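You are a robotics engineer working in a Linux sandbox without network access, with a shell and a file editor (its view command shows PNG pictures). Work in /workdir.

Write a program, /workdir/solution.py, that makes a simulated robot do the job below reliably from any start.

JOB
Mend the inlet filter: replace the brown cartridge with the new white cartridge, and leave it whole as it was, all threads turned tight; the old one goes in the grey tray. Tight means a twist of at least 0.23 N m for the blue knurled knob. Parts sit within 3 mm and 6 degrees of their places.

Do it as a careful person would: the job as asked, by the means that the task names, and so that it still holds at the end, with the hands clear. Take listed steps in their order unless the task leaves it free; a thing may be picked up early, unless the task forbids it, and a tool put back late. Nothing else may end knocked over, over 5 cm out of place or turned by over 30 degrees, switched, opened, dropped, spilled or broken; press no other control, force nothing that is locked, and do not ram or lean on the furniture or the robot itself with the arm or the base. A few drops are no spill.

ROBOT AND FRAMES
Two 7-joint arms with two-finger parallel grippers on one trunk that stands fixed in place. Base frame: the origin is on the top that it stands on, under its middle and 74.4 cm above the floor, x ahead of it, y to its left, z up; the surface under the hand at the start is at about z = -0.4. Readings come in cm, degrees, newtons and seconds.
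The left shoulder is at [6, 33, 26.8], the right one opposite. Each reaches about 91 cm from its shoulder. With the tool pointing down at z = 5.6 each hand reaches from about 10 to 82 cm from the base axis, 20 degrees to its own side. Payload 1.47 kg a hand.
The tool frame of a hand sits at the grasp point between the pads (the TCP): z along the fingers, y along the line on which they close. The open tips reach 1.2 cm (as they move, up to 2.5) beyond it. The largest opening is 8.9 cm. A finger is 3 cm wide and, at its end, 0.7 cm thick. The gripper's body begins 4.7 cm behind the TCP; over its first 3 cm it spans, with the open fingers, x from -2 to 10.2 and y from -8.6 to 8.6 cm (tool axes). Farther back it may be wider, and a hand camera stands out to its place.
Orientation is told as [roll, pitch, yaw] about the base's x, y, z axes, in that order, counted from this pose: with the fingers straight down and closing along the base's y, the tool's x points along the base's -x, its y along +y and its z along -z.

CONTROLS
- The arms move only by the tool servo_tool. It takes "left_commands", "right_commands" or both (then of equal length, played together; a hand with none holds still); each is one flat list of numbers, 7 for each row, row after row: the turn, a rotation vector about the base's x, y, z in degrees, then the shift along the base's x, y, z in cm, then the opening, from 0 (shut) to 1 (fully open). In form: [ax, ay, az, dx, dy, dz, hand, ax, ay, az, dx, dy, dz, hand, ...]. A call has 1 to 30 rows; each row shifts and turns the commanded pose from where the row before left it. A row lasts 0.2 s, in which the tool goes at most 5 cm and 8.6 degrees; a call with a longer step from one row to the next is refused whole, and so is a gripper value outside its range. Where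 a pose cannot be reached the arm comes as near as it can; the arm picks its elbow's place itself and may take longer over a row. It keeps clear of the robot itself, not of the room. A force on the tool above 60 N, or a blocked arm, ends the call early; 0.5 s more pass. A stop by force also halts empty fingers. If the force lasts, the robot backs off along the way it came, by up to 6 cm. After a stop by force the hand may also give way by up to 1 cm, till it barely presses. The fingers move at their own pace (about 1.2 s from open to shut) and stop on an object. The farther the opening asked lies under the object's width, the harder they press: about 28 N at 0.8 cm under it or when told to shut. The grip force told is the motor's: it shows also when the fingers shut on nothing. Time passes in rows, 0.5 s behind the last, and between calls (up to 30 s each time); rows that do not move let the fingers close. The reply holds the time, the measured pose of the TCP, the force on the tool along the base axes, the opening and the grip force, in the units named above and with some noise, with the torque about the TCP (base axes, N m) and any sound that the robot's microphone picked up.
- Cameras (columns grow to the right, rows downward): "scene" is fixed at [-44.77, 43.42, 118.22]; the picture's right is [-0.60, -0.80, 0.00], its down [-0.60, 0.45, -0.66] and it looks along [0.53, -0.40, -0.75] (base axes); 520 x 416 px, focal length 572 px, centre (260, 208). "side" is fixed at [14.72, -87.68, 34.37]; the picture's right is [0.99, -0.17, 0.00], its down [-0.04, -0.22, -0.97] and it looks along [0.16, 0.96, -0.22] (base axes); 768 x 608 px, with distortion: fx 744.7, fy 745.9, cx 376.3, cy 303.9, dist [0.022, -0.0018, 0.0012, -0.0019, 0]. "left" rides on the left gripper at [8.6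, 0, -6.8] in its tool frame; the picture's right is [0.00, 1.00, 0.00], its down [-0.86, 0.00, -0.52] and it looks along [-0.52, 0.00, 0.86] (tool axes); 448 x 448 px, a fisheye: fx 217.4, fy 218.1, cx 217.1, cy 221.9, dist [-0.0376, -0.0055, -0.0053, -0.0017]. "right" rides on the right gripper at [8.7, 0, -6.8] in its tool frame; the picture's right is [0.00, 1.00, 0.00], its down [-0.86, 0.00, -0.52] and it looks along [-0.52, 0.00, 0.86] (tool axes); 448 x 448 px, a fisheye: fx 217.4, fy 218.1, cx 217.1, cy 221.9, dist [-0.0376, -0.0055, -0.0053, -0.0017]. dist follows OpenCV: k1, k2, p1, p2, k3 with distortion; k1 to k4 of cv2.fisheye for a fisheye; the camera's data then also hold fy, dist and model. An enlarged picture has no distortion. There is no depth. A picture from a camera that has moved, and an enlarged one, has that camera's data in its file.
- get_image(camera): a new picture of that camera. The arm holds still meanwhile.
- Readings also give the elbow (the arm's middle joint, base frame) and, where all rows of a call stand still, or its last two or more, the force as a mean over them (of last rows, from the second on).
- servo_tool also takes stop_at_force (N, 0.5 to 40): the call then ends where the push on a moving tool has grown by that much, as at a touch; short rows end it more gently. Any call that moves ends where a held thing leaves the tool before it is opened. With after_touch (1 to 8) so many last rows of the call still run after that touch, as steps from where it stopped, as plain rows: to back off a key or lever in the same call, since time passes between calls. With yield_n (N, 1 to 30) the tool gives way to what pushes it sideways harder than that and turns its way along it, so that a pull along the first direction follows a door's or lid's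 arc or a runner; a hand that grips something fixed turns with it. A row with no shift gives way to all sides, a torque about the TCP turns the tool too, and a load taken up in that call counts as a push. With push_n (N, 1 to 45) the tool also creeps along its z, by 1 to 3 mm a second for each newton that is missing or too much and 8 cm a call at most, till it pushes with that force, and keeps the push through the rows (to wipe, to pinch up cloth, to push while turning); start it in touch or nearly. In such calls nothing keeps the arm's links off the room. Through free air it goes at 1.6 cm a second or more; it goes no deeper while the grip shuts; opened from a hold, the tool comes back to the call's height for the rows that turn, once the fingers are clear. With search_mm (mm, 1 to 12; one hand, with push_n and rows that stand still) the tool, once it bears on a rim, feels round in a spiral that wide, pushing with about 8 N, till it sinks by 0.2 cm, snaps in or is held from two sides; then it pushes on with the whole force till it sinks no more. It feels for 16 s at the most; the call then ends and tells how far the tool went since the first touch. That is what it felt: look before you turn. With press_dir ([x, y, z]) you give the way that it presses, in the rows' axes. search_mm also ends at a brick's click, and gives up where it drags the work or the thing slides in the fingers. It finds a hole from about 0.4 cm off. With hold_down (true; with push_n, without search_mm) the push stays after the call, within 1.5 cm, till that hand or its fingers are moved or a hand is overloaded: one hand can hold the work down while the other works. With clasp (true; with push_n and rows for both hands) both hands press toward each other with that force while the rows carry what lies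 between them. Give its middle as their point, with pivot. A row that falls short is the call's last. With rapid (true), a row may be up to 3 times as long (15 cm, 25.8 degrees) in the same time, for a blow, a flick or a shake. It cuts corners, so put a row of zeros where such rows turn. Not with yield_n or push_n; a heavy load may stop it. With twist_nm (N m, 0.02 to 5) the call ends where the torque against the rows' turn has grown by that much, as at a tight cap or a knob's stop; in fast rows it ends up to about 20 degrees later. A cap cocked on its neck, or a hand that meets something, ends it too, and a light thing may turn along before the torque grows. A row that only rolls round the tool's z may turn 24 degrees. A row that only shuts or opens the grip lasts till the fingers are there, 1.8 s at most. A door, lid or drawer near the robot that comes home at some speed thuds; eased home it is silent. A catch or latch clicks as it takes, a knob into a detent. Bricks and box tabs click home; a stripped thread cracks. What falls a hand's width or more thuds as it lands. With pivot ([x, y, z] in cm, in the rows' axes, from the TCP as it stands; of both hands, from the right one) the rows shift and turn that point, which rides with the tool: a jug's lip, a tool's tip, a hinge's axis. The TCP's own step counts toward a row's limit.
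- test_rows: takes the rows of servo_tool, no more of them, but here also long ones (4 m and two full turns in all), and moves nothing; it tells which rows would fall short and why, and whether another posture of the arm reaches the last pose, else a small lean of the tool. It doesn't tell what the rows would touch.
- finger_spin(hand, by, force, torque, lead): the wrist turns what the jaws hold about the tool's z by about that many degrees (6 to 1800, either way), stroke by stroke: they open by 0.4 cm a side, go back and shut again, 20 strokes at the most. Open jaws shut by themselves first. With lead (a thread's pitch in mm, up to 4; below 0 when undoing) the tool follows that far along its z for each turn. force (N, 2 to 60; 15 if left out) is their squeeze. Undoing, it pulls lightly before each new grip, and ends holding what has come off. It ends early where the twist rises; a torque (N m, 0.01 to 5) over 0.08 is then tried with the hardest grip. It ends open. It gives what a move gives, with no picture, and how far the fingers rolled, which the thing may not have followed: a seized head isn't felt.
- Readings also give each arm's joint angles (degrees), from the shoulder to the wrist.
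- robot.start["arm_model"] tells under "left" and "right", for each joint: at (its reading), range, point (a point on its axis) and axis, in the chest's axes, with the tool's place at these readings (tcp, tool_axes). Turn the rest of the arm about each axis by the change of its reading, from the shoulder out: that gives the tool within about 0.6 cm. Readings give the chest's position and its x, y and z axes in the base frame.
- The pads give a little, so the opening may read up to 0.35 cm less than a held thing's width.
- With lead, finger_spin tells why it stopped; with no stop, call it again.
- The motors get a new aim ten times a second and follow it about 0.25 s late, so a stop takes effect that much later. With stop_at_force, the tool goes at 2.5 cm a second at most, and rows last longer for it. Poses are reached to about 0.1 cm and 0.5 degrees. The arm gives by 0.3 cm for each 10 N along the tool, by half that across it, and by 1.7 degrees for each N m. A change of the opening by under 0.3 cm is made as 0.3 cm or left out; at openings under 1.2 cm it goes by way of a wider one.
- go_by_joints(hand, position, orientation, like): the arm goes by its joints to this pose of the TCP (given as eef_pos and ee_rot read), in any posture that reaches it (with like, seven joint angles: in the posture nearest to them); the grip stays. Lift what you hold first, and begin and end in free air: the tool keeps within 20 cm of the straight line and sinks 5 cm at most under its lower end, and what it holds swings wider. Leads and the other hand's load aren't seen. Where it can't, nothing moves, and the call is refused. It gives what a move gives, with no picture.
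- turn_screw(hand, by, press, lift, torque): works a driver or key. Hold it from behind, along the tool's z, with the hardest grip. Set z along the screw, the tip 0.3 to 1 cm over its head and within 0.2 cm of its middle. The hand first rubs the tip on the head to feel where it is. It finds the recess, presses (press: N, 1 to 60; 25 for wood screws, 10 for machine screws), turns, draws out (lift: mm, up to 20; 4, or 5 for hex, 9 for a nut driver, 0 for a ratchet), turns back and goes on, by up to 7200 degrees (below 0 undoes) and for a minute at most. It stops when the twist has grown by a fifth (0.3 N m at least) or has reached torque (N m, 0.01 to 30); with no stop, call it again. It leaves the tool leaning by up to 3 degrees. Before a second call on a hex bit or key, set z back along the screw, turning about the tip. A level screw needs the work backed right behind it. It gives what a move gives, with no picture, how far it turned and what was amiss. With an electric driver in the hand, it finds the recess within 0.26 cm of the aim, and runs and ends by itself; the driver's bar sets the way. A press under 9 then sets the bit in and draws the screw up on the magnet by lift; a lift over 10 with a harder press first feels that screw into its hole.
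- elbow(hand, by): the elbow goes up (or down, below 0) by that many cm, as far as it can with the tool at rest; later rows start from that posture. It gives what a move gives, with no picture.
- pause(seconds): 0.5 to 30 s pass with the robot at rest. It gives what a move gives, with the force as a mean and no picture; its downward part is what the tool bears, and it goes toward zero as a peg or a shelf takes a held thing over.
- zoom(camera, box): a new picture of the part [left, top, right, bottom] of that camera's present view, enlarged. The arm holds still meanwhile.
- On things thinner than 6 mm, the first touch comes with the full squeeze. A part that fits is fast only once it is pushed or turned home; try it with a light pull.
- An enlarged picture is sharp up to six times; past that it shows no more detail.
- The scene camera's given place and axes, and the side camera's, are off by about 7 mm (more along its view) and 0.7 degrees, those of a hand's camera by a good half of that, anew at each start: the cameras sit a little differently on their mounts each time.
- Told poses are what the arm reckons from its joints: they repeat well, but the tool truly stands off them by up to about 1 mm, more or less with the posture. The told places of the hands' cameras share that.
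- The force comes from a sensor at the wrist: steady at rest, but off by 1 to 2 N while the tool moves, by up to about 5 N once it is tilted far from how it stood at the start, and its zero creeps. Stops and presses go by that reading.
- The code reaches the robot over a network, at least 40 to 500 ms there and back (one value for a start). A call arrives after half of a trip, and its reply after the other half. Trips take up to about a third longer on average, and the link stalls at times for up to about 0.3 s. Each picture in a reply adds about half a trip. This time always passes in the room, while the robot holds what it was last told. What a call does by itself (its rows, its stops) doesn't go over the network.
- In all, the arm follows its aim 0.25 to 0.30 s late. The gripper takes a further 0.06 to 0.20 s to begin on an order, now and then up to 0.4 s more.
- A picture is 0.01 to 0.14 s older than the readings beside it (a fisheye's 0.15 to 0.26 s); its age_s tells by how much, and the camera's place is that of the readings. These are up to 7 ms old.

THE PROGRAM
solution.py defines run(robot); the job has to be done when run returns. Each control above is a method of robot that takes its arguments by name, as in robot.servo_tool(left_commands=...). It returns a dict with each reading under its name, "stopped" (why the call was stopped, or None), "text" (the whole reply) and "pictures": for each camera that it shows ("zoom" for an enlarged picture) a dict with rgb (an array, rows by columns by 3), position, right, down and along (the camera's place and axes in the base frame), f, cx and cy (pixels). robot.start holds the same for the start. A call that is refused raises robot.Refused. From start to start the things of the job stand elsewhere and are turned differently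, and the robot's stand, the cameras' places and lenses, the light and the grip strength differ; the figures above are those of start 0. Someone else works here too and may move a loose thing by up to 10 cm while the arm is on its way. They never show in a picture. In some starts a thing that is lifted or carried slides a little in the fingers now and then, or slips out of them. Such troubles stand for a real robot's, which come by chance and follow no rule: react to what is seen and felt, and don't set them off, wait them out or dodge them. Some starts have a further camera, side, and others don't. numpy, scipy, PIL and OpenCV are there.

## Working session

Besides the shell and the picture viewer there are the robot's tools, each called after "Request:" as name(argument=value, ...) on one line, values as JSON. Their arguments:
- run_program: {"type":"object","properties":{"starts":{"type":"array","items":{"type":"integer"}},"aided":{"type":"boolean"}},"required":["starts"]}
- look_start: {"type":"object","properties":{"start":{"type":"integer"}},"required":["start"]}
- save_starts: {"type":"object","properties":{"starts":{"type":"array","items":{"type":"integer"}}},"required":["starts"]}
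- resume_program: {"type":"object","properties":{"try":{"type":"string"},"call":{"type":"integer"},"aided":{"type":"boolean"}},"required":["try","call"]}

Start 0 reads:
time: 0.0
left_eef_pos: [38.06, 9.28, 37.7]
left_ee_rot: [0.0, 0.0, 0.0]
left_ft_force: [-0.1, 0.3, 0.0]
left_torque: [-0.05, -0.02, 0.0]
left_width: 8.87
left_finger_force: 0.1
left_joint angles: [49.0, -14.9, -10.4, 107.7, -2.7, 87.0, -140.9]
left_elbow: [5.0, 35.59, 56.41]
right_eef_pos: [36.13, -15.03, 39.66]
right_ee_rot: [0.1, 0.0, 0.1]
right_ft_force: [0.0, 0.0, -0.2]
right_torque: [0.0, 0.0, 0.0]
right_width: 8.87
right_finger_force: 0.1
right_joint angles: [63.1, -25.8, -23.5, 111.5, -9.9, 92.3, -138.8]
right_elbow: [4.1, -41.48, 55.29]
chest position: [0.01, 0.01, 26.79]
chest axes: [[1.0, 0.0003, 0.0], [-0.0003, 1.0, 0.0], [0.0, 0.0, 1.0]]
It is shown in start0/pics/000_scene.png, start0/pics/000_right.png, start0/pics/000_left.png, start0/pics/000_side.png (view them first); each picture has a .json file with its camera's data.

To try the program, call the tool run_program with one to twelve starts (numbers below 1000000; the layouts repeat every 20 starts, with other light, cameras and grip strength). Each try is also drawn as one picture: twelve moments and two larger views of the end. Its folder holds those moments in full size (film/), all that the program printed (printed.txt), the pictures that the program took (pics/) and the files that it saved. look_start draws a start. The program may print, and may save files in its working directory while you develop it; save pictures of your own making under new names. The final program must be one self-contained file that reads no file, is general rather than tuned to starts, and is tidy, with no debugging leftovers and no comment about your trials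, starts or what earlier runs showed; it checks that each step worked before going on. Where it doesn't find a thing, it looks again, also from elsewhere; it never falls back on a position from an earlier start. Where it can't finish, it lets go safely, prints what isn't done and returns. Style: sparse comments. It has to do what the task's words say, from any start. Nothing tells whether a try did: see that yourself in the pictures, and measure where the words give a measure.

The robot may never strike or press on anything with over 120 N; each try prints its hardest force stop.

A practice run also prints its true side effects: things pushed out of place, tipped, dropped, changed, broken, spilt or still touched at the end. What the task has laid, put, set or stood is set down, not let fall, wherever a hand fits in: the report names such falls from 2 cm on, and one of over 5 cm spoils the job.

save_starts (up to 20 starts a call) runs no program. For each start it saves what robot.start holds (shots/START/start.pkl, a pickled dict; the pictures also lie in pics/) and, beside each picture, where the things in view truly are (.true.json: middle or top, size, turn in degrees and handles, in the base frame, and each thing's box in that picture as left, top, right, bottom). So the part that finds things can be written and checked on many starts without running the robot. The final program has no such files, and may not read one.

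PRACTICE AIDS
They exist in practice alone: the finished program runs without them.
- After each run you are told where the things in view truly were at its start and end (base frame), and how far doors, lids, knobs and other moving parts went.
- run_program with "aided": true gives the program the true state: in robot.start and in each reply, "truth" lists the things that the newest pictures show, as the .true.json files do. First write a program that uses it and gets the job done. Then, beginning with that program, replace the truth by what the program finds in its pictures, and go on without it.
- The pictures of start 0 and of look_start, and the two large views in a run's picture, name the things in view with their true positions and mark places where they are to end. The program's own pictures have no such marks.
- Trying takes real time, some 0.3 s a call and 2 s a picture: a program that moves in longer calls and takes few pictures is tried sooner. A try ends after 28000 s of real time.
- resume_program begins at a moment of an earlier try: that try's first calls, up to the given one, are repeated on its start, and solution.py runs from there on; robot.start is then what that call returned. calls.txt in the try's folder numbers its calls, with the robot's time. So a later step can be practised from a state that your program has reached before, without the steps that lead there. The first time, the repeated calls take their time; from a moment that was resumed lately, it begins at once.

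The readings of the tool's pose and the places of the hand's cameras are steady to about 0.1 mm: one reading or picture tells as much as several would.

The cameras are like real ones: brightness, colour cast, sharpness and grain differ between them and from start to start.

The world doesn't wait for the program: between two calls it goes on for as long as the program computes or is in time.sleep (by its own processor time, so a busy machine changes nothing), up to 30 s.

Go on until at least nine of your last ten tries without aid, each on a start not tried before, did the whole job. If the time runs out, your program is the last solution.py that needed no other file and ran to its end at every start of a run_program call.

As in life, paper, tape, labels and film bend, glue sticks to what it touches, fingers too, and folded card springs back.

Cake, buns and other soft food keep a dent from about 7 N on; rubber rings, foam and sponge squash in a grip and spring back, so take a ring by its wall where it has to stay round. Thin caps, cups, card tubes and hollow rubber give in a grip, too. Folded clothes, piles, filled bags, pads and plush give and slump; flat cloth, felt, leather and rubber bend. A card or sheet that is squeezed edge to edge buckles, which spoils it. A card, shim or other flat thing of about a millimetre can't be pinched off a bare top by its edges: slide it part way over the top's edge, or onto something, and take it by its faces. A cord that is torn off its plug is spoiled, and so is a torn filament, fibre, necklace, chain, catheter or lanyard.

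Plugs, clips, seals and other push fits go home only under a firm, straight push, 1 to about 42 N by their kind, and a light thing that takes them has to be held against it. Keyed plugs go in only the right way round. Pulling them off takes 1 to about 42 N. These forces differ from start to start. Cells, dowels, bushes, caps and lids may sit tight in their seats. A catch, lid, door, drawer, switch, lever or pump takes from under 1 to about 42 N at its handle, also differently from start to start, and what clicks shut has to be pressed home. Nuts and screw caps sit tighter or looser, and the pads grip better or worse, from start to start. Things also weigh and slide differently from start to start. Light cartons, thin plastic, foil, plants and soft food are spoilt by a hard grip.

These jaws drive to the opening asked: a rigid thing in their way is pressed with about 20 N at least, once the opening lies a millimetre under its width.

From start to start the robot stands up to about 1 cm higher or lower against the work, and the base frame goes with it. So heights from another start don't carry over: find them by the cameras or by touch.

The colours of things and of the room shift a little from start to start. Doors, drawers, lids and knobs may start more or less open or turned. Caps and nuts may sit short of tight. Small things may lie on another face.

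```bash
cd /workdir; ls -laR . | head -50; cat start0/pics/*.json; nproc; free -g; python3 -c "import cv2,scipy,numpy;print(cv2.__version__,scipy.__version__,numpy.__version__)"
```

```text
.:
total 16
drwxr-xr-x  4 agent agent 4096 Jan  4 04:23 .
drwxr-xr-x 22 root  root  4096 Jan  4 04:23 ..
drwxr-xr-x  2 agent agent 4096 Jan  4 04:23 pics
drwxr-xr-x  3 agent agent 4096 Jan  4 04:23 start0

./pics:
total 8
drwxr-xr-x 2 agent agent 4096 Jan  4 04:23 .
drwxr-xr-x 4 agent agent 4096 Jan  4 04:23 ..

./start0:
total 12
drwxr-xr-x 3 agent agent 4096 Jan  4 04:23 .
drwxr-xr-x 4 agent agent 4096 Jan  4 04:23 ..
drwxr-xr-x 2 agent agent 4096 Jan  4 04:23 pics

./start0/pics:
total 1380
drwxr-xr-x 2 agent agent   4096 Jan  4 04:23 .
drwxr-xr-x 3 agent agent   4096 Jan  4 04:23 ..
-rw-r--r-- 1 agent agent    267 Jan  1  1970 000_left.json
-rw-r--r-- 1 agent agent 238147 Jan  1  1970 000_left.png
-rw-r--r-- 1 agent agent    270 Jan  1  1970 000_right.json
-rw-r--r-- 1 agent agent 289660 Jan  1  1970 000_right.png
-rw-r--r-- 1 agent agent    197 Jan  1  1970 000_scene.json
-rw-r--r-- 1 agent agent 338638 Jan  1  1970 000_scene.png
-rw-r--r-- 1 agent agent    272 Jan  1  1970 000_side.json
-rw-r--r-- 1 agent agent 512114 Jan  1  1970 000_side.png
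{"position": [29.39, 9.2, 44.37], "right": [-0.0007, 1.0, -0.0], "down": [0.8564, 0.0006, 0.5163], "along": [0.5163, 0.0004, -0.8564], "f": 217.4, "cx": 217.1, "cy": 221.9, "fy": 218.1, "dist": [-0.0376, -0.0055, -0.0053, -0.0017], "model": "fisheye", "age_s": 0.207}{"position": [27.45, -15.06, 46.34], "right": [-0.0029, 1.0, 0.001], "down": [0.8565, 0.0019, 0.5161], "along": [0.5161, 0.0024, -0.8565], "f": 217.4, "cx": 217.1, "cy": 221.9, "fy": 218.1, "dist": [-0.0376, -0.0055, -0.0053, -0.0017], "model": "fisheye", "age_s": 0.16}{"position": [-44.77, 43.42, 118.22], "right": [-0.6035, -0.7974, 0.0], "down": [-0.5962, 0.4513, -0.664], "along": [0.5294, -0.4007, -0.7477], "f": 571.5, "cx": 260.0, "cy": 208.0, "age_s": 0.109}{"position": [14.72, -87.68, 34.37], "right": [0.9858, -0.1677, 0.0], "down": [-0.0373, -0.2191, -0.975], "along": [0.1635, 0.9612, -0.2222], "f": 744.7, "cx": 376.3, "cy": 303.9, "fy": 745.9, "dist": [0.022, -0.0018, 0.0012, -0.0019, 0], "model": "radial", "age_s": 0.11}2
               total        used        free      shared  buff/cache   available
Mem:               3           0           3           0           0           3
Swap:              0           0           0
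4.12.0 1.16.1 2.3.5
```

View /workdir/start0/pics/000_scene.png

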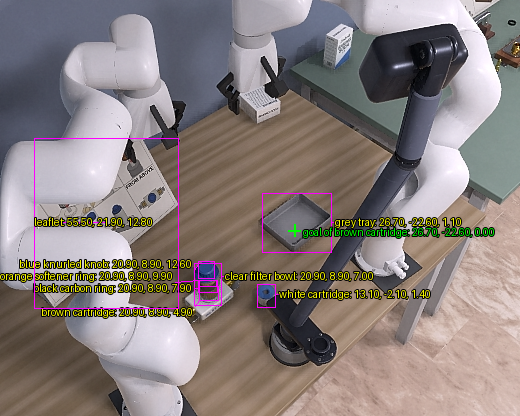

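View /workdir/start0/pics/000_side.png

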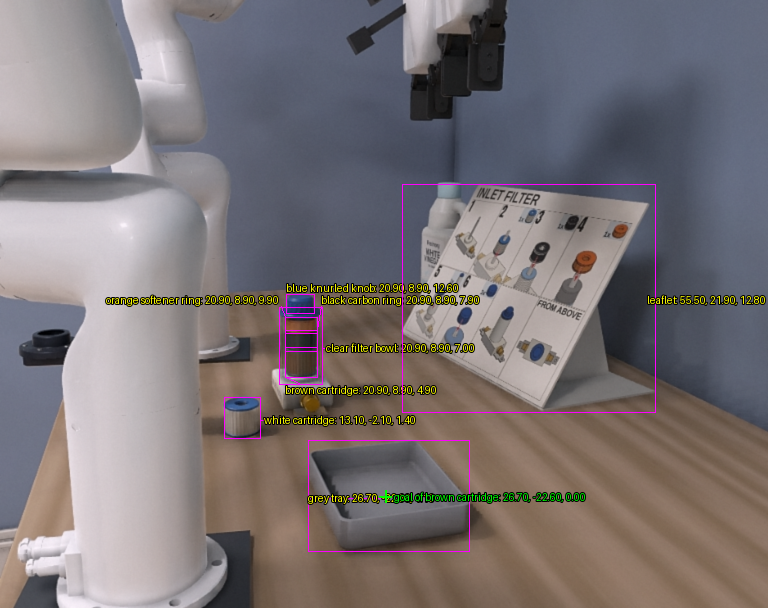

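View /workdir/start0/pics/000_left.png

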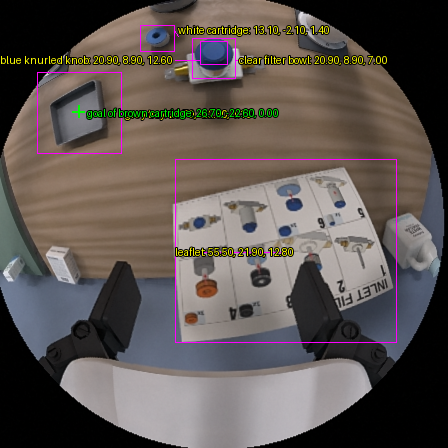

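View /workdir/start0/pics/000_right.png

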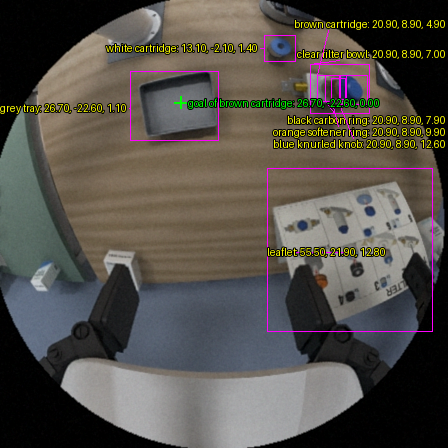

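Request:
save_starts(starts=[0,1,2,3,4,5,6,7,8,9,10,11,12,13,14,15,16,17,18,19])

```text
shots/0: start.pkl, pics/000_scene.true.json, pics/000_right.true.json, pics/000_left.true.json, pics/000_side.true.json
shots/1: start.pkl, pics/000_scene.true.json, pics/000_right.true.json, pics/000_left.true.json, pics/000_side.true.json
shots/2: start.pkl, pics/000_scene.true.json, pics/000_right.true.json, pics/000_left.true.json, pics/000_side.true.json
shots/3: start.pkl, pics/000_scene.true.json, pics/000_right.true.json, pics/000_left.true.json, pics/000_side.true.json
shots/4: start.pkl, pics/000_scene.true.json, pics/000_right.true.json, pics/000_left.true.json, pics/000_side.true.json
shots/5: start.pkl, pics/000_scene.true.json, pics/000_right.true.json, pics/000_left.true.json, pics/000_side.true.json
shots/6: start.pkl, pics/000_scene.true.json, pics/000_right.true.json, pics/000_left.true.json, pics/000_side.true.json
shots/7: start.pkl, pics/000_scene.true.json, pics/000_right.true.json, pics/000_left.true.json, pics/000_side.true.json
shots/8: start.pkl, pics/000_scene.true.json, pics/000_right.true.json, pics/000_left.true.json, pics/000_side.true.json
shots/9: start.pkl, pics/000_scene.true.json, pics/000_right.true.json, pics/000_left.true.json, pics/000_side.true.json
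shots/10: start.pkl, pics/000_scene.true.json, pics/000_right.true.json, pics/000_left.true.json, pics/000_side.true.json
shots/11: start.pkl, pics/000_scene.true.json, pics/000_right.true.json, pics/000_left.true.json, pics/000_side.true.json
shots/12: start.pkl, pics/000_scene.true.json, pics/000_right.true.json, pics/000_left.true.json, pics/000_side.true.json
shots/13: start.pkl, pics/000_scene.true.json, pics/000_right.true.json, pics/000_left.true.json, pics/000_side.true.json
shots/14: start.pkl, pics/000_scene.true.json, pics/000_right.true.json, pics/000_left.true.json, pics/000_side.true.json
shots/15: start.pkl, pics/000_scene.true.json, pics/000_right.true.json, pics/000_left.true.json, pics/000_side.true.json
shots/16: start.pkl, pics/000_scene.true.json, pics/000_right.true.json, pics/000_left.true.json, pics/000_side.true.json
shots/17: start.pkl, pics/000_scene.true.json, pics/000_right.true.json, pics/000_left.true.json, pics/000_side.true.json
shots/18: start.pkl, pics/000_scene.true.json, pics/000_right.true.json, pics/000_left.true.json, pics/000_side.true.json
shots/19: start.pkl, pics/000_scene.true.json, pics/000_right.true.json, pics/000_left.true.json, pics/000_side.true.json
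```

```bash
cd /workdir; ls shots/0 shots/0/pics; cat shots/0/pics/000_scene.true.json; echo; python3 -c "
import pickle
d=pickle.load(open('shots/0/start.pkl','rb'))
for k,v in d.items():
    if k=='pictures':
        for c,p in v.items(): print(c,{a:(b if a!='rgb' else b.shape) for a,b in p.items()})
    else: print(k,repr(v))
"
```

```text
shots/0:
pics
start.pkl

shots/0/pics:
000_left.json
000_left.png
000_left.true.json
000_right.json
000_right.png
000_right.true.json
000_scene.json
000_scene.png
000_scene.true.json
000_side.json
000_side.png
000_side.true.json
{"time_s": 0.0, "things": [{"name": "white cartridge", "centre": [13.1, -2.1, 1.4], "size": [4.2, 4.2, 3.6], "yaw": -14.0, "tilt": 0, "foot_top_z": [-0.4, 3.2], "box": [257, 284, 275, 307]}, {"name": "black carbon ring", "centre": [20.9, 8.9, 7.9], "size": [4.2, 4.2, 2.4], "yaw": -83.0, "tilt": 0, "foot_top_z": [6.7, 9.1], "box": [198, 280, 217, 292]}, {"name": "orange softener ring", "centre": [20.9, 8.9, 9.9], "size": [4.2, 4.2, 1.7], "yaw": -83.0, "tilt": 0, "foot_top_z": [9.1, 10.8], "box": [199, 280, 216, 286]}, {"name": "clear filter bowl", "centre": [20.9, 8.9, 7.0], "size": [5.7, 5.7, 9.3], "yaw": -83.0, "tilt": 0, "foot_top_z": [2.4, 11.7], "box": [194, 263, 221, 305]}, {"name": "blue knurled knob", "centre": [20.9, 8.9, 12.6], "size": [3.6, 3.6, 1.8], "yaw": 143.0, "tilt": 0, "foot_top_z": [11.7, 13.5], "box": [198, 261, 214, 278]}, {"name": "brown cartridge", "centre": [20.9, 8.9, 4.9], "size": [4.2, 4.2, 3.6], "yaw": -83.0, "tilt": 0, "foot_top_z": [3.1, 6.7], "box": [199, 286, 218, 300]}, {"name": "scrap", "top": [26.7, -22.6, 0.0], "size": [14.4, 11.4], "yaw": -83.0}, {"name": "leaflet", "centre": [55.5, 21.9, 12.8], "size": [42.0, 19.3, 26.5], "yaw": -76.0, "tilt": 0, "foot_top_z": [-0.4, 26.1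], "box": [34, 138, 178, 308]}, {"name": "grey tray", "centre": [26.7, -22.6, 1.1], "size": [15.0, 12.0, 3.0], "yaw": -83.0, "tilt": 0, "foot_top_z": [-0.4, 2.6], "box": [262, 193, 331, 252]}]}
stopped None
text 'time: 0.0\nleft_eef_pos: [38.06, 9.28, 37.7]\nleft_ee_rot: [0.0, 0.0, 0.0]\nleft_ft_force: [-0.1, 0.3, 0.0]\nleft_torque: [-0.05, -0.02, 0.0]\nleft_width: 8.87\nleft_finger_force: 0.1\nleft_joint angles: [49.0, -14.9, -10.4, 107.7, -2.7, 87.0, -140.9]\nleft_elbow: [5.0, 35.59, 56.41]\nright_eef_pos: [36.13, -15.03, 39.66]\nright_ee_rot: [0.1, 0.0, 0.1]\nright_ft_force: [0.0, 0.0, -0.2]\nright_torque: [0.0, 0.0, 0.0]\nright_width: 8.87\nright_finger_force: 0.1\nright_joint angles: [63.1, -25.8, -23.5, 111.5, -9.9, 92.3, -138.8]\nright_elbow: [4.1, -41.48, 55.29]\nchest position: [0.01, 0.01, 26.79]\nchest axes: [[1.0, 0.0003, 0.0], [-0.0003, 1.0, 0.0], [0.0, 0.0, 1.0]]'
time 0.0
left_eef_pos [38.06, 9.28, 37.7]
left_ee_rot [0.0, 0.0, 0.0]
left_ft_force [-0.1, 0.3, 0.0]
left_torque [-0.05, -0.02, 0.0]
left_width 8.87
left_finger_force 0.1
left_joint angles [49.0, -14.9, -10.4, 107.7, -2.7, 87.0, -140.9]
left_elbow [5.0, 35.59, 56.41]
right_eef_pos [36.13, -15.03, 39.66]
right_ee_rot [0.1, 0.0, 0.1]
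right_ft_force [0.0, 0.0, -0.2]
right_torque [0.0, 0.0, 0.0]
right_width 8.87
right_finger_force 0.1
right_joint angles [63.1, -25.8, -23.5, 111.5, -9.9, 92.3, -138.8]
right_elbow [4.1, -41.48, 55.29]
chest position [0.01, 0.01, 26.79]
chest axes [[1.0, 0.0003, 0.0], [-0.0003, 1.0, 0.0], [0.0, 0.0, 1.0]]
scene {'position': array([-44.77,  43.42, 118.22]), 'right': array([-0.6035, -0.7974,  0.    ]), 'down': array([-0.5962,  0.4513, -0.664 ]), 'along': array([ 0.5294, -0.4007, -0.7477]), 'f': 571.5, 'cx': 260.0, 'cy': 208.0, 'age_s': 0.109, 'rgb': (416, 520, 3)}
right {'position': array([ 27.45, -15.06,  46.34]), 'right': array([-0.0029,  1.    ,  0.001 ]), 'down': array([0.8565, 0.0019, 0.5161]), 'along': array([ 0.5161,  0.0024, -0.8565]), 'f': 217.4, 'cx': 217.1, 'cy': 221.9, 'fy': 218.1, 'dist': array([-0.0376, -0.0055, -0.0053, -0.0017]), 'model': 'fisheye', 'age_s': 0.16, 'rgb': (448, 448, 3)}
left {'position': array([29.39,  9.2 , 44.37]), 'right': array([-7.e-04,  1.e+00, -0.e+00]), 'down': array([8.564e-01, 6.000e-04, 5.163e-01]), 'along': array([ 5.163e-01,  4.000e-04, -8.564e-01]), 'f': 217.4, 'cx': 217.1, 'cy': 221.9, 'fy': 218.1, 'dist': array([-0.0376, -0.0055, -0.0053, -0.0017]), 'model': 'fisheye', 'age_s': 0.207, 'rgb': (448, 448, 3)}
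side {'position': array([ 14.72, -87.68,  34.37]), 'right': array([ 0.9858, -0.1677,  0.    ]), 'down': array([-0.0373, -0.2191, -0.975 ]), 'along': array([ 0.1635,  0.9612, -0.2222]), 'f': 744.7, 'cx': 376.3, 'cy': 303.9, 'fy': 745.9, 'dist': array([ 0.022 , -0.0018,  0.0012, -0.0019,  0.    ]), 'model': 'radial', 'age_s': 0.11, 'rgb': (608, 768, 3)}
arm_model {'left': {'at': [49.0, -14.94, -10.42, 107.73, -2.72, 86.98, -140.95], 'range': [[-175.0, 175.0], [-116.0, 118.0], [-175.0, 175.0], [-3.0, 181.0], [-175.0, 175.0], [-95.0, 178.0], [-175.0, 175.0]], 'point': [[6.0, 33.0, 0.0], [6.0, 33.0, 0.0], [1.04, 38.7, 28.31], [5.03, 35.56, 29.64], [32.14, 14.03, 35.57], [32.14, 14.03, 35.57], [38.04, 9.25, 25.87]], 'axis': [[0.0, 0.0, -1.0], [0.7547, 0.6561, 0.0], [0.1692, -0.1946, -0.9662], [0.6275, 0.7772, -0.0467], [-0.7754, 0.6292, 0.0527], [0.6302, 0.7765, 0.0007], [-0.0004, -0.0006, 1.0]], 'slides': [False, False, False, False, False, False, False], 'tcp': [38.05, 9.26, 10.89], 'tool_axes': [[-1.0, 0.0001, -0.0004], [0.0001, 1.0, 0.0006], [0.0004, 0.0006, -1.0]]}, 'right': {'at': [63.07, -25.84, -23.47, 111.55, -9.94, 92.3, -138.8], 'range': [[-175.0, 175.0], [-116.0, 118.0], [-175.0, 175.0], [-3.0, 181.0], [-175.0, 175.0], [-95.0, 178.0], [-175.0, 175.0]], 'point': [[6.0, -33.0, 0.0], [6.0, -33.0, 0.0], [0.22, -44.39, 26.37], [4.04, -41.47, 28.47], [30.4, -20.1, 37.51], [30.4, -20.1, 37.51], [36.11, -15.07, 27.82]], 'axis': [[0.0, 0.0, 1.0], [-0.8916, 0.4529, 0.0], [-0.1974, -0.3886, 0.9], [-0.6555, 0.735, 0.1736], [0.7505, 0.6595, 0.0413], [-0.6601, 0.7511, 0.0011], [0.0002, 0.0016, -1.0]], 'slides': [False, False, False, False, False, False, False], 'tcp': [36.11, -15.04, 12.84], 'tool_axes': [[-1.0, -0.002, -0.0002], [-0.002, 1.0, 0.0016], [0.0002, 0.0016, -1.0]]}}
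```

```bash
cd /workdir; python3 -c "
import json,glob
for s in range(20):
    seen={}
    for f in glob.glob(f'shots/{s}/pics/*.true.json'):
        d=json.load(open(f))
        L=d if isinstance(d,list) else d.get('things',d)
        for t in L:
            seen[t['name']]=t
    print('---',s)
    for n,t in sorted(seen.items()): print('  ',{k:v for k,v in t.items() if k!='box'})
" | head -150
```

```text
--- 0
   {'name': 'black carbon ring', 'centre': [20.9, 8.9, 7.9], 'size': [4.2, 4.2, 2.4], 'yaw': -83.0, 'tilt': 0, 'foot_top_z': [6.7, 9.1]}
   {'name': 'blue knurled knob', 'centre': [20.9, 8.9, 12.6], 'size': [3.6, 3.6, 1.8], 'yaw': 143.0, 'tilt': 0, 'foot_top_z': [11.7, 13.5]}
   {'name': 'brown cartridge', 'centre': [20.9, 8.9, 4.9], 'size': [4.2, 4.2, 3.6], 'yaw': -83.0, 'tilt': 0, 'foot_top_z': [3.1, 6.7]}
   {'name': 'clear filter bowl', 'centre': [20.9, 8.9, 7.0], 'size': [5.7, 5.7, 9.3], 'yaw': -83.0, 'tilt': 0, 'foot_top_z': [2.4, 11.7]}
   {'name': 'grey tray', 'centre': [26.7, -22.6, 1.1], 'size': [15.0, 12.0, 3.0], 'yaw': -83.0, 'tilt': 0, 'foot_top_z': [-0.4, 2.6]}
   {'name': 'leaflet', 'centre': [55.5, 21.9, 12.8], 'size': [42.0, 19.3, 26.5], 'yaw': -76.0, 'tilt': 0, 'foot_top_z': [-0.4, 26.1]}
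   {'name': 'orange softener ring', 'centre': [20.9, 8.9, 9.9], 'size': [4.2, 4.2, 1.7], 'yaw': -83.0, 'tilt': 0, 'foot_top_z': [9.1, 10.8]}
   {'name': 'scrap', 'top': [26.7, -22.6, 0.0], 'size': [14.4, 11.4], 'yaw': -83.0}
   {'name': 'white cartridge', 'centre': [13.1, -2.1, 1.4], 'size': [4.2, 4.2, 3.6], 'yaw': -14.0, 'tilt': 0, 'foot_top_z': [-0.4, 3.2]}
--- 1
   {'name': 'black carbon ring', 'centre': [19.2, 5.8, 7.8], 'size': [4.2, 4.2, 2.4], 'yaw': -84.0, 'tilt': 0, 'foot_top_z': [6.6, 9.0]}
   {'name': 'blue knurled knob', 'centre': [19.2, 5.8, 12.5], 'size': [3.6, 3.6, 1.8], 'yaw': -84.0, 'tilt': 0, 'foot_top_z': [11.6, 13.4]}
   {'name': 'brown cartridge', 'centre': [19.2, 5.8, 4.8], 'size': [4.2, 4.2, 3.6], 'yaw': -84.0, 'tilt': 0, 'foot_top_z': [3.0, 6.6]}
   {'name': 'clear filter bowl', 'centre': [19.2, 5.8, 6.9], 'size': [5.7, 5.7, 9.3], 'yaw': -84.0, 'tilt': 0, 'foot_top_z': [2.3, 11.6]}
   {'name': 'grey tray', 'centre': [31.5, -17.0, 1.0], 'size': [15.0, 12.0, 3.0], 'yaw': 159.0, 'tilt': 0, 'foot_top_z': [-0.5, 2.5]}
   {'name': 'leaflet', 'centre': [58.2, -1.3, 12.8], 'size': [42.0, 19.3, 26.5], 'yaw': -84.0, 'tilt': 0, 'foot_top_z': [-0.5, 26.0]}
   {'name': 'orange softener ring', 'centre': [19.2, 5.8, 9.8], 'size': [4.2, 4.2, 1.7], 'yaw': -84.0, 'tilt': 0, 'foot_top_z': [9.0, 10.7]}
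   {'name': 'scrap', 'top': [31.5, -17.0, -0.1], 'size': [14.4, 11.4], 'yaw': 159.0}
   {'name': 'white cartridge', 'centre': [7.3, -7.4, 1.3], 'size': [4.2, 4.2, 3.6], 'yaw': -131.0, 'tilt': 0, 'foot_top_z': [-0.5, 3.1]}
--- 2
   {'name': 'black carbon ring', 'centre': [15.5, 14.6, 7.8], 'size': [4.2, 4.2, 2.4], 'yaw': -87.0, 'tilt': 0, 'foot_top_z': [6.6, 9.0]}
   {'name': 'blue knurled knob', 'centre': [15.5, 14.6, 12.8], 'size': [3.6, 3.6, 1.8], 'yaw': -149.0, 'tilt': 0, 'foot_top_z': [11.9, 13.7]}
   {'name': 'brown cartridge', 'centre': [15.5, 14.6, 4.8], 'size': [4.2, 4.2, 3.6], 'yaw': -87.0, 'tilt': 0, 'foot_top_z': [3.0, 6.6]}
   {'name': 'clear filter bowl', 'centre': [15.5, 14.6, 7.0], 'size': [5.7, 5.7, 9.3], 'yaw': -87.0, 'tilt': 0, 'foot_top_z': [2.3, 11.6]}
   {'name': 'grey tray', 'centre': [19.4, -17.3, 1.0], 'size': [15.0, 12.0, 3.0], 'yaw': -87.0, 'tilt': 0, 'foot_top_z': [-0.5, 2.5]}
   {'name': 'leaflet', 'centre': [41.0, 24.6, 12.8], 'size': [42.0, 19.3, 26.5], 'yaw': -106.0, 'tilt': 0, 'foot_top_z': [-0.5, 26.1]}
   {'name': 'orange softener ring', 'centre': [15.5, 14.6, 9.9], 'size': [4.2, 4.2, 1.7], 'yaw': -87.0, 'tilt': 0, 'foot_top_z': [9.0, 10.7]}
   {'name': 'scrap', 'top': [19.4, -17.3, -0.1], 'size': [14.4, 11.4], 'yaw': -87.0}
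   {'name': 'white cartridge', 'centre': [13.5, -2.9, 1.3], 'size': [4.2, 4.2, 3.6], 'yaw': 114.0, 'tilt': 0, 'foot_top_z': [-0.5, 3.1]}
--- 3
   {'name': 'black carbon ring', 'centre': [19.2, 14.9, 8.1], 'size': [4.2, 4.2, 2.4], 'yaw': -85.0, 'tilt': 0, 'foot_top_z': [6.9, 9.3]}
   {'name': 'blue knurled knob', 'centre': [19.2, 14.9, 13.0], 'size': [3.6, 3.6, 1.8], 'yaw': 34.0, 'tilt': 0, 'foot_top_z': [12.1, 13.9]}
   {'name': 'brown cartridge', 'centre': [19.2, 14.9, 5.1], 'size': [4.2, 4.2, 3.6], 'yaw': -85.0, 'tilt': 0, 'foot_top_z': [3.3, 6.9]}
   {'name': 'clear filter bowl', 'centre': [19.2, 14.9, 7.3], 'size': [5.7, 5.7, 9.3], 'yaw': -85.0, 'tilt': 0, 'foot_top_z': [2.6, 11.9]}
   {'name': 'grey tray', 'centre': [24.3, -16.7, 1.3], 'size': [15.0, 12.0, 3.0], 'yaw': -85.0, 'tilt': 0, 'foot_top_z': [-0.2, 2.8]}
   {'name': 'leaflet', 'centre': [57.7, 6.0, 13.1], 'size': [42.0, 19.3, 26.5], 'yaw': -82.0, 'tilt': 0, 'foot_top_z': [-0.2, 26.3]}
   {'name': 'orange softener ring', 'centre': [19.2, 14.9, 10.2], 'size': [4.2, 4.2, 1.7], 'yaw': -85.0, 'tilt': 0, 'foot_top_z': [9.3, 11.0]}
   {'name': 'scrap', 'top': [24.3, -16.7, 0.2], 'size': [14.4, 11.4], 'yaw': -85.0}
   {'name': 'white cartridge', 'centre': [36.5, 10.7, 1.6], 'size': [4.2, 4.2, 3.6], 'yaw': -46.0, 'tilt': 0, 'foot_top_z': [-0.2, 3.4]}
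--- 4
   {'name': 'black carbon ring', 'centre': [19.8, 10.2, 7.4], 'size': [4.2, 4.2, 2.4], 'yaw': -95.0, 'tilt': 0, 'foot_top_z': [6.2, 8.6]}
   {'name': 'blue knurled knob', 'centre': [19.8, 10.2, 12.1], 'size': [3.6, 3.6, 1.8], 'yaw': -95.0, 'tilt': 0, 'foot_top_z': [11.2, 13.0]}
   {'name': 'brown cartridge', 'centre': [19.8, 10.2, 4.4], 'size': [4.2, 4.2, 3.6], 'yaw': -95.0, 'tilt': 0, 'foot_top_z': [2.6, 6.2]}
   {'name': 'clear filter bowl', 'centre': [19.8, 10.2, 6.5], 'size': [5.7, 5.7, 9.3], 'yaw': -95.0, 'tilt': 0, 'foot_top_z': [1.9, 11.2]}
   {'name': 'grey tray', 'centre': [19.0, -21.8, 0.6], 'size': [15.0, 12.0, 3.0], 'yaw': -95.0, 'tilt': 0, 'foot_top_z': [-0.9, 2.1]}
   {'name': 'leaflet', 'centre': [53.1, -0.6, 12.3], 'size': [42.0, 19.3, 26.5], 'yaw': -91.0, 'tilt': 0, 'foot_top_z': [-0.9, 25.6]}
   {'name': 'orange softener ring', 'centre': [19.8, 10.2, 9.4], 'size': [4.2, 4.2, 1.7], 'yaw': -95.0, 'tilt': 0, 'foot_top_z': [8.6, 10.3]}
   {'name': 'scrap', 'top': [19.0, -21.8, -0.5], 'size': [14.4, 11.4], 'yaw': -95.0}
   {'name': 'white cartridge', 'centre': [33.9, 11.6, 0.9], 'size': [4.2, 4.2, 3.6], 'yaw': 82.0, 'tilt': 0, 'foot_top_z': [-0.9, 2.7]}
--- 5
   {'name': 'black carbon ring', 'centre': [24.4, 18.4, 8.1], 'size': [4.2, 4.2, 2.4], 'yaw': -94.0, 'tilt': 0, 'foot_top_z': [6.9, 9.3]}
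   {'name': 'blue knurled knob', 'centre': [24.4, 18.4, 12.9], 'size': [3.6, 3.6, 1.8], 'yaw': 44.0, 'tilt': 0, 'foot_top_z': [12.0, 13.8]}
   {'name': 'brown cartridge', 'centre': [24.4, 18.4, 5.1], 'size': [4.2, 4.2, 3.6], 'yaw': -94.0, 'tilt': 0, 'foot_top_z': [3.3, 6.9]}
   {'name': 'clear filter bowl', 'centre': [24.4, 18.4, 7.3], 'size': [5.7, 5.7, 9.3], 'yaw': -94.0, 'tilt': 0, 'foot_top_z': [2.6, 11.9]}
   {'name': 'grey tray', 'centre': [24.1, -13.7, 1.3], 'size': [15.0, 12.0, 3.0], 'yaw': -94.0, 'tilt': 0, 'foot_top_z': [-0.2, 2.8]}
   {'name': 'leaflet', 'centre': [49.3, 12.7, 13.1], 'size': [42.0, 19.3, 26.5], 'yaw': -97.0, 'tilt': 0, 'foot_top_z': [-0.2, 26.3]}
   {'name': 'orange softener ring', 'centre': [24.4, 18.4, 10.2], 'size': [4.2, 4.2, 1.7], 'yaw': -94.0, 'tilt': 0, 'foot_top_z': [9.3, 11.0]}
   {'name': 'scrap', 'top': [24.1, -13.7, 0.2], 'size': [14.4, 11.4], 'yaw': -94.0}
   {'name': 'white cartridge', 'centre': [27.3, 2.7, 1.6], 'size': [4.2, 4.2, 3.6], 'yaw': 75.0, 'tilt': 0, 'foot_top_z': [-0.2, 3.4]}
--- 6
   {'name': 'black carbon ring', 'centre': [23.8, 12.1, 8.2], 'size': [4.2, 4.2, 2.4], 'yaw': -89.0, 'tilt': 0, 'foot_top_z': [7.0, 9.4]}
   {'name': 'blue knurled knob', 'centre': [23.8, 12.1, 12.9], 'size': [3.6, 3.6, 1.8], 'yaw': -89.0, 'tilt': 0, 'foot_top_z': [12.0, 13.8]}
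   {'name': 'brown cartridge', 'centre': [23.8, 12.1, 5.2], 'size': [4.2, 4.2, 3.6], 'yaw': -89.0, 'tilt': 0, 'foot_top_z': [3.4, 7.0]}
   {'name': 'clear filter bowl', 'centre': [23.8, 12.1, 7.3], 'size': [5.7, 5.7, 9.3], 'yaw': -89.0, 'tilt': 0, 'foot_top_z': [2.7, 12.0]}
   {'name': 'grey tray', 'centre': [26.3, -19.9, 1.4], 'size': [15.0, 12.0, 3.0], 'yaw': -89.0, 'tilt': 0, 'foot_top_z': [-0.1, 2.9]}
   {'name': 'leaflet', 'centre': [53.9, 8.9, 13.1], 'size': [42.0, 19.3, 26.5], 'yaw': -75.0, 'tilt': 0, 'foot_top_z': [-0.1, 26.4]}
   {'name': 'orange softener ring', 'centre': [23.8, 12.1, 10.2], 'size': [4.2, 4.2, 1.7], 'yaw': -89.0, 'tilt': 0, 'foot_top_z': [9.4, 11.1]}
   {'name': 'scrap', 'top': [26.3, -19.9, 0.3], 'size': [14.4, 11.4], 'yaw': -89.0}
   {'name': 'white cartridge', 'centre': [11.1, 16.8, 1.7], 'size': [4.2, 4.2, 3.6], 'yaw': -143.0, 'tilt': 0, 'foot_top_z': [-0.1, 3.5]}
--- 7
   {'name': 'black carbon ring', 'centre': [18.8, 17.1, 7.6], 'size': [4.2, 4.2, 2.4], 'yaw': -97.0, 'tilt': 0, 'foot_top_z': [6.4, 8.8]}
   {'name': 'blue knurled knob', 'centre': [18.8, 17.1, 12.3], 'size': [3.6, 3.6, 1.8], 'yaw': 115.0, 'tilt': 0, 'foot_top_z': [11.4, 13.2]}
   {'name': 'brown cartridge', 'centre': [18.8, 17.1, 4.6], 'size': [4.2, 4.2, 3.6], 'yaw': -97.0, 'tilt': 0, 'foot_top_z': [2.8, 6.4]}
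   {'name': 'clear filter bowl', 'centre': [18.8, 17.1, 6.7], 'size': [5.7, 5.7, 9.3], 'yaw': -97.0, 'tilt': 0, 'foot_top_z': [2.1, 11.4]}
   {'name': 'leaflet', 'centre': [44.7, 27.5, 12.5], 'size': [42.0, 19.3, 26.5], 'yaw': -83.0, 'tilt': 0, 'foot_top_z': [-0.7, 25.8]}
   {'name': 'orange softener ring', 'centre': [18.8, 17.1, 9.6], 'size': [4.2, 4.2, 1.7], 'yaw': -97.0, 'tilt': 0, 'foot_top_z': [8.8, 10.5]}
   {'name': 'scrap', 'top': [17.0, -14.9, -0.3], 'size': [14.4, 11.4], 'yaw': -97.0}
   {'name': 'white cartridge', 'centre': [10.0, 6.2, 1.1], 'size': [4.2, 4.2, 3.6], 'yaw': 34.0, 'tilt': 0, 'foot_top_z': [-0.7, 2.9]}
--- 8
   {'name': 'black carbon ring', 'centre': [27.1, 18.1, 8.3], 'size': [4.2, 4.2, 2.4], 'yaw': -96.0, 'tilt': 0, 'foot_top_z': [7.1, 9.5]}
   {'name': 'blue knurled knob', 'centre': [27.1, 18.1, 13.1], 'size': [3.6, 3.6, 1.8], 'yaw': 64.0, 'tilt': 0, 'foot_top_z': [12.2, 14.0]}
   {'name': 'brown cartridge', 'centre': [27.1, 18.1, 5.3], 'size': [4.2, 4.2, 3.6], 'yaw': -96.0, 'tilt': 0, 'foot_top_z': [3.5, 7.1]}
   {'name': 'clear filter bowl', 'centre': [27.1, 18.1, 7.4], 'size': [5.7, 5.7, 9.3], 'yaw': -96.0, 'tilt': 0, 'foot_top_z': [2.8, 12.1]}
   {'name': 'grey tray', 'centre': [25.5, -13.9, 1.5], 'size': [15.0, 12.0, 3.0], 'yaw': -96.0, 'tilt': 0, 'foot_top_z': [0.0, 3.0]}
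   {'name': 'leaflet', 'centre': [59.9, 14.7, 13.3], 'size': [42.0, 19.3, 26.5], 'yaw': -88.0, 'tilt': 0, 'foot_top_z': [0.0, 26.5]}
   {'name': 'orange softener ring', 'centre': [27.1, 18.1, 10.3], 'size': [4.2, 4.2, 1.7], 'yaw': -96.0, 'tilt': 0, 'foot_top_z': [9.5, 11.2]}
   {'name': 'scrap', 'top': [25.5, -13.9, 0.4], 'size': [14.4, 11.4], 'yaw': -96.0}
   {'name': 'white cartridge', 'centre': [24.8, -1.8, 1.8], 'size': [4.2, 4.2, 3.6], 'yaw': 19.0, 'tilt': 0, 'foot_top_z': [0.0, 3.6]}
--- 9
   {'name': 'black carbon ring', 'centre': [22.3, 13.4, 8.0], 'size': [4.2, 4.2, 2.4], 'yaw': -90.0, 'tilt': 0, 'foot_top_z': [6.8, 9.2]}
   {'name': 'blue knurled knob', 'centre': [22.3, 13.4, 12.8], 'size': [3.6, 3.6, 1.8], 'yaw': -132.0, 'tilt': 0, 'foot_top_z': [11.9, 13.7]}
   {'name': 'brown cartridge', 'centre': [22.3, 13.4, 5.0], 'size': [4.2, 4.2, 3.6], 'yaw': -90.0, 'tilt': 0, 'foot_top_z': [3.2, 6.8]}
   {'name': 'clear filter bowl', 'centre': [22.3, 13.4, 7.1], 'size': [5.7, 5.7, 9.3], 'yaw': -90.0, 'tilt': 0, 'foot_top_z': [2.5, 11.8]}
   {'name': 'grey tray', 'centre': [24.4, -18.6, 1.2], 'size': [15.0, 12.0, 3.0], 'yaw': -90.0, 'tilt': 0, 'foot_top_z': [-0.3, 2.7]}
   {'name': 'leaflet', 'centre': [46.8, 1.2, 12.9], 'size': [42.0, 19.3, 26.5], 'yaw': -75.0, 'tilt': 0, 'foot_top_z': [-0.3, 26.2]}
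   {'name': 'orange softener ring', 'centre': [22.3, 13.4, 10.0], 'size': [4.2, 4.2, 1.7], 'yaw': -90.0, 'tilt': 0, 'foot_top_z': [9.2, 10.9]}
   {'name': 'scrap', 'top': [24.4, -18.6, 0.1], 'size': [14.4, 11.4], 'yaw': -90.0}
   {'name': 'white cartridge', 'centre': [23.8, -1.5, 1.5], 'size': [4.2, 4.2, 3.6], 'yaw': 64.0, 'tilt': 0, 'foot_top_z': [-0.3, 3.3]}
--- 10
   {'name': 'black carbon ring', 'centre': [25.3, 9.0, 8.2], 'size': [4.2, 4.2, 2.4], 'yaw': -93.0, 'tilt': 0, 'foot_top_z': [7.0, 9.4]}
   {'name': 'blue knurled knob', 'centre': [25.3, 9.0, 13.0], 'size': [3.6, 3.6, 1.8], 'yaw': 154.0, 'tilt': 0, 'foot_top_z': [12.1, 13.9]}
   {'name': 'brown cartridge', 'centre': [25.3, 9.0, 5.2], 'size': [4.2, 4.2, 3.6], 'yaw': -93.0, 'tilt': 0, 'foot_top_z': [3.4, 7.0]}
   {'name': 'clear filter bowl', 'centre': [25.3, 9.0, 7.4], 'size': [5.7, 5.7, 9.3], 'yaw': -93.0, 'tilt': 0, 'foot_top_z': [2.7, 12.0]}
   {'name': 'grey tray', 'centre': [25.9, -23.0, 1.4], 'size': [15.0, 12.0, 3.0], 'yaw': -93.0, 'tilt': 0, 'foot_top_z': [-0.1, 2.9]}
   {'name': 'leaflet', 'centre': [60.7, 18.4, 13.2], 'size': [42.0, 19.3, 26.5], 'yaw': -112.0, 'tilt': 0, 'foot_top_z': [-0.1, 26.5]}
   {'name': 'orange softener ring', 'centre': [25.3, 9.0, 10.3], 'size': [4.2, 4.2, 1.7], 'yaw': -93.0, 'tilt': 0, 'foot_top_z': [9.4, 11.1]}
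   {'name': 'scrap', 'top': [25.9, -23.0, 0.3], 'size': [14.4, 11.4], 'yaw': -93.0}
   {'name': 'white cartridge', 'centre': [12.4, 4.2, 1.7], 'size': [4.2, 4.2, 3.6], 'yaw': 33.0, 'tilt': 0, 'foot_top_z': [-0.1, 3.5]}
--- 11
   {'name': 'black carbon ring', 'centre': [23.2, 12.9, 7.5], 'size': [4.2, 4.2, 2.4], 'yaw': -86.0, 'tilt': 0, 'foot_top_z': [6.3, 8.7]}
   {'name': 'blue knurled knob', 'centre': [23.2, 12.9, 12.2], 'size': [3.6, 3.6, 1.8], 'yaw': -86.0, 'tilt': 0, 'foot_top_z': [11.3, 13.1]}
   {'name': 'brown cartridge', 'centre': [23.2, 12.9, 4.5], 'size': [4.2, 4.2, 3.6], 'yaw': -86.0, 'tilt': 0, 'foot_top_z': [2.7, 6.3]}
   {'name': 'clear filter bowl', 'centre': [23.2, 12.9, 6.7], 'size': [5.7, 5.7, 9.3], 'yaw': -86.0, 'tilt': 0, 'foot_top_z': [2.0, 11.3]}
   {'name': 'grey tray', 'centre': [27.5, -18.9, 0.7], 'size': [15.0, 12.0, 3.0], 'yaw': -86.0, 'tilt': 0, 'foot_top_z': [-0.8, 2.2]}
   {'name': 'leaflet', 'centre': [56.9, 18.6, 12.5], 'size': [42.0, 19.3, 26.5], 'yaw': -77.0, 'tilt': 0, 'foot_top_z': [-0.8, 25.7]}
   {'name': 'orange softener ring', 'centre': [23.2, 12.9, 9.6], 'size': [4.2, 4.2, 1.7], 'yaw': -86.0, 'tilt': 0, 'foot_top_z': [8.7, 10.4]}
   {'name': 'scrap', 'top': [27.5, -18.9, -0.4], 'size': [14.4, 11.4], 'yaw': -86.0}
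   {'name': 'white cartridge', 'centre': [15.5, 7.8, 1.0], 'size': [4.2, 4.2, 3.6], 'yaw': 54.0, 'tilt': 0, 'foot_top_z': [-0.8, 2.8]}
--- 12
   {'name': 'black carbon ring', 'centre': [21.9, 4.7, 7.4], 'size': [4.2, 4.2, 2.4], 'yaw': -95.0, 'tilt': 0, 'foot_top_z': [6.2, 8.6]}
   {'name': 'blue knurled knob', 'centre': [21.9, 4.7, 12.2], 'size': [3.6, 3.6, 1.8], 'yaw': -139.0, 'tilt': 0, 'foot_top_z': [11.3, 13.1]}
   {'name': 'brown cartridge', 'centre': [21.9, 4.7, 4.4], 'size': [4.2, 4.2, 3.6], 'yaw': -95.0, 'tilt': 0, 'foot_top_z': [2.6, 6.2]}
   {'name': 'clear filter bowl', 'centre': [21.9, 4.7, 6.5], 'size': [5.7, 5.7, 9.3], 'yaw': -95.0, 'tilt': 0, 'foot_top_z': [1.9, 11.2]}
   {'name': 'grey tray', 'centre': [21.7, -16.9, 0.6], 'size': [15.0, 12.0, 3.0], 'yaw': 155.0, 'tilt': 0, 'foot_top_z': [-0.9, 2.1]}
   {'name': 'leaflet', 'centre': [62.1, -0.9, 12.3], 'size': [42.0, 19.3, 26.5], 'yaw': -94.0, 'tilt': 0, 'foot_top_z': [-0.9, 25.6]}
   {'name': 'scrap', 'top': [21.7, -16.9, -0.5], 'size': [14.4, 11.4], 'yaw': 155.0}
   {'name': 'white cartridge', 'centre': [14.9, 12.5, 0.9], 'size': [4.2, 4.2, 3.6], 'yaw': 42.0, 'tilt': 0, 'foot_top_z': [-0.9, 2.7]}
--- 13
   {'name': 'black carbon ring', 'centre': [19.6, 16.1, 8.1], 'size': [4.2, 4.2, 2.4], 'yaw': -84.0, 'tilt': 0, 'foot_top_z': [6.9, 9.3]}
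   {'name': 'blue knurled knob', 'centre': [19.6, 16.1, 12.8], 'size': [3.6, 3.6, 1.8], 'yaw': 96.0, 'tilt': 0, 'foot_top_z': [11.9, 13.7]}
   {'name': 'brown cartridge', 'centre': [19.6, 16.1, 5.1], 'size': [4.2, 4.2, 3.6], 'yaw': -84.0, 'tilt': 0, 'foot_top_z': [3.3, 6.9]}
   {'name': 'clear filter bowl', 'centre': [19.6, 16.1, 7.2], 'size': [5.7, 5.7, 9.3], 'yaw': -84.0, 'tilt': 0, 'foot_top_z': [2.6, 11.9]}
   {'name': 'grey tray', 'centre': [34.8, 2.0, 1.3], 'size': [15.0, 12.0, 3.0], 'yaw': -49.0, 'tilt': 0, 'foot_top_z': [-0.2, 2.8]}
   {'name': 'leaflet', 'centre': [55.7, 24.0, 13.0], 'size': [42.0, 19.3, 26.5], 'yaw': -88.0, 'tilt': 0, 'foot_top_z': [-0.2, 26.3]}
   {'name': 'orange softener ring', 'centre': [19.6, 16.1, 10.1], 'size': [4.2, 4.2, 1.7], 'yaw': -84.0, 'tilt': 0, 'foot_top_z': [9.3, 11.0]}
   {'name': 'scrap', 'top': [34.8, 2.0, 0.2], 'size': [14.4, 11.4], 'yaw': -49.0}
   {'name': 'white cartridge', 'centre': [25.3, 25.9, 1.6], 'size': [4.2, 4.2, 3.6], 'yaw': -79.0, 'tilt': 0, 'foot_top_z': [-0.2, 3.4]}
   {'name': 'white vinegar jug', 'centre': [57.7, 76.7, 12.3], 'size': [14.0, 10.0, 25.0], 'yaw': -77.0, 'tilt': 0, 'foot_top_z': [-0.2, 24.8]}
--- 14
   {'name': 'black carbon ring', 'centre': [26.6, 7.1, 7.9], 'size': [4.2, 4.2, 2.4], 'yaw': -97.0, 'tilt': 0, 'foot_top_z': [6.7, 9.1]}
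   {'name': 'blue knurled knob', 'centre': [26.6, 7.1, 12.8], 'size': [3.6, 3.6, 1.8], 'yaw': 77.0, 'tilt': 0, 'foot_top_z': [11.9, 13.7]}
   {'name': 'brown cartridge', 'centre': [26.6, 7.1, 4.9], 'size': [4.2, 4.2, 3.6], 'yaw': -97.0, 'tilt': 0, 'foot_top_z': [3.1, 6.7]}
   {'name': 'clear filter bowl', 'centre': [26.6, 7.1, 7.1], 'size': [5.7, 5.7, 9.3], 'yaw': -97.0, 'tilt': 0, 'foot_top_z': [2.4, 11.7]}
   {'name': 'grey tray', 'centre': [24.9, -24.9, 1.1], 'size': [15.0, 12.0, 3.0], 'yaw': -97.0, 'tilt': 0, 'foot_top_z': [-0.4, 2.6]}
   {'name': 'leaflet', 'centre': [60.5, -6.0, 12.9], 'size': [42.0, 19.3, 26.5], 'yaw': -114.0, 'tilt': 0, 'foot_top_z': [-0.4, 26.1]}
   {'name': 'orange softener ring', 'centre': [26.6, 7.1, 10.0], 'size': [4.2, 4.2, 1.7], 'yaw': -97.0, 'tilt': 0, 'foot_top_z': [9.1, 10.8]}
   {'name': 'scrap', 'top': [24.9, -24.9, 0.0], 'size': [14.4, 11.4], 'yaw': -97.0}
   {'name': 'white cartridge', 'centre': [35.7, 1.0, 1.4], 'size': [4.2, 4.2, 3.6], 'yaw': 103.0, 'tilt': 0, 'foot_top_z': [-0.4, 3.2]}
--- 15
```

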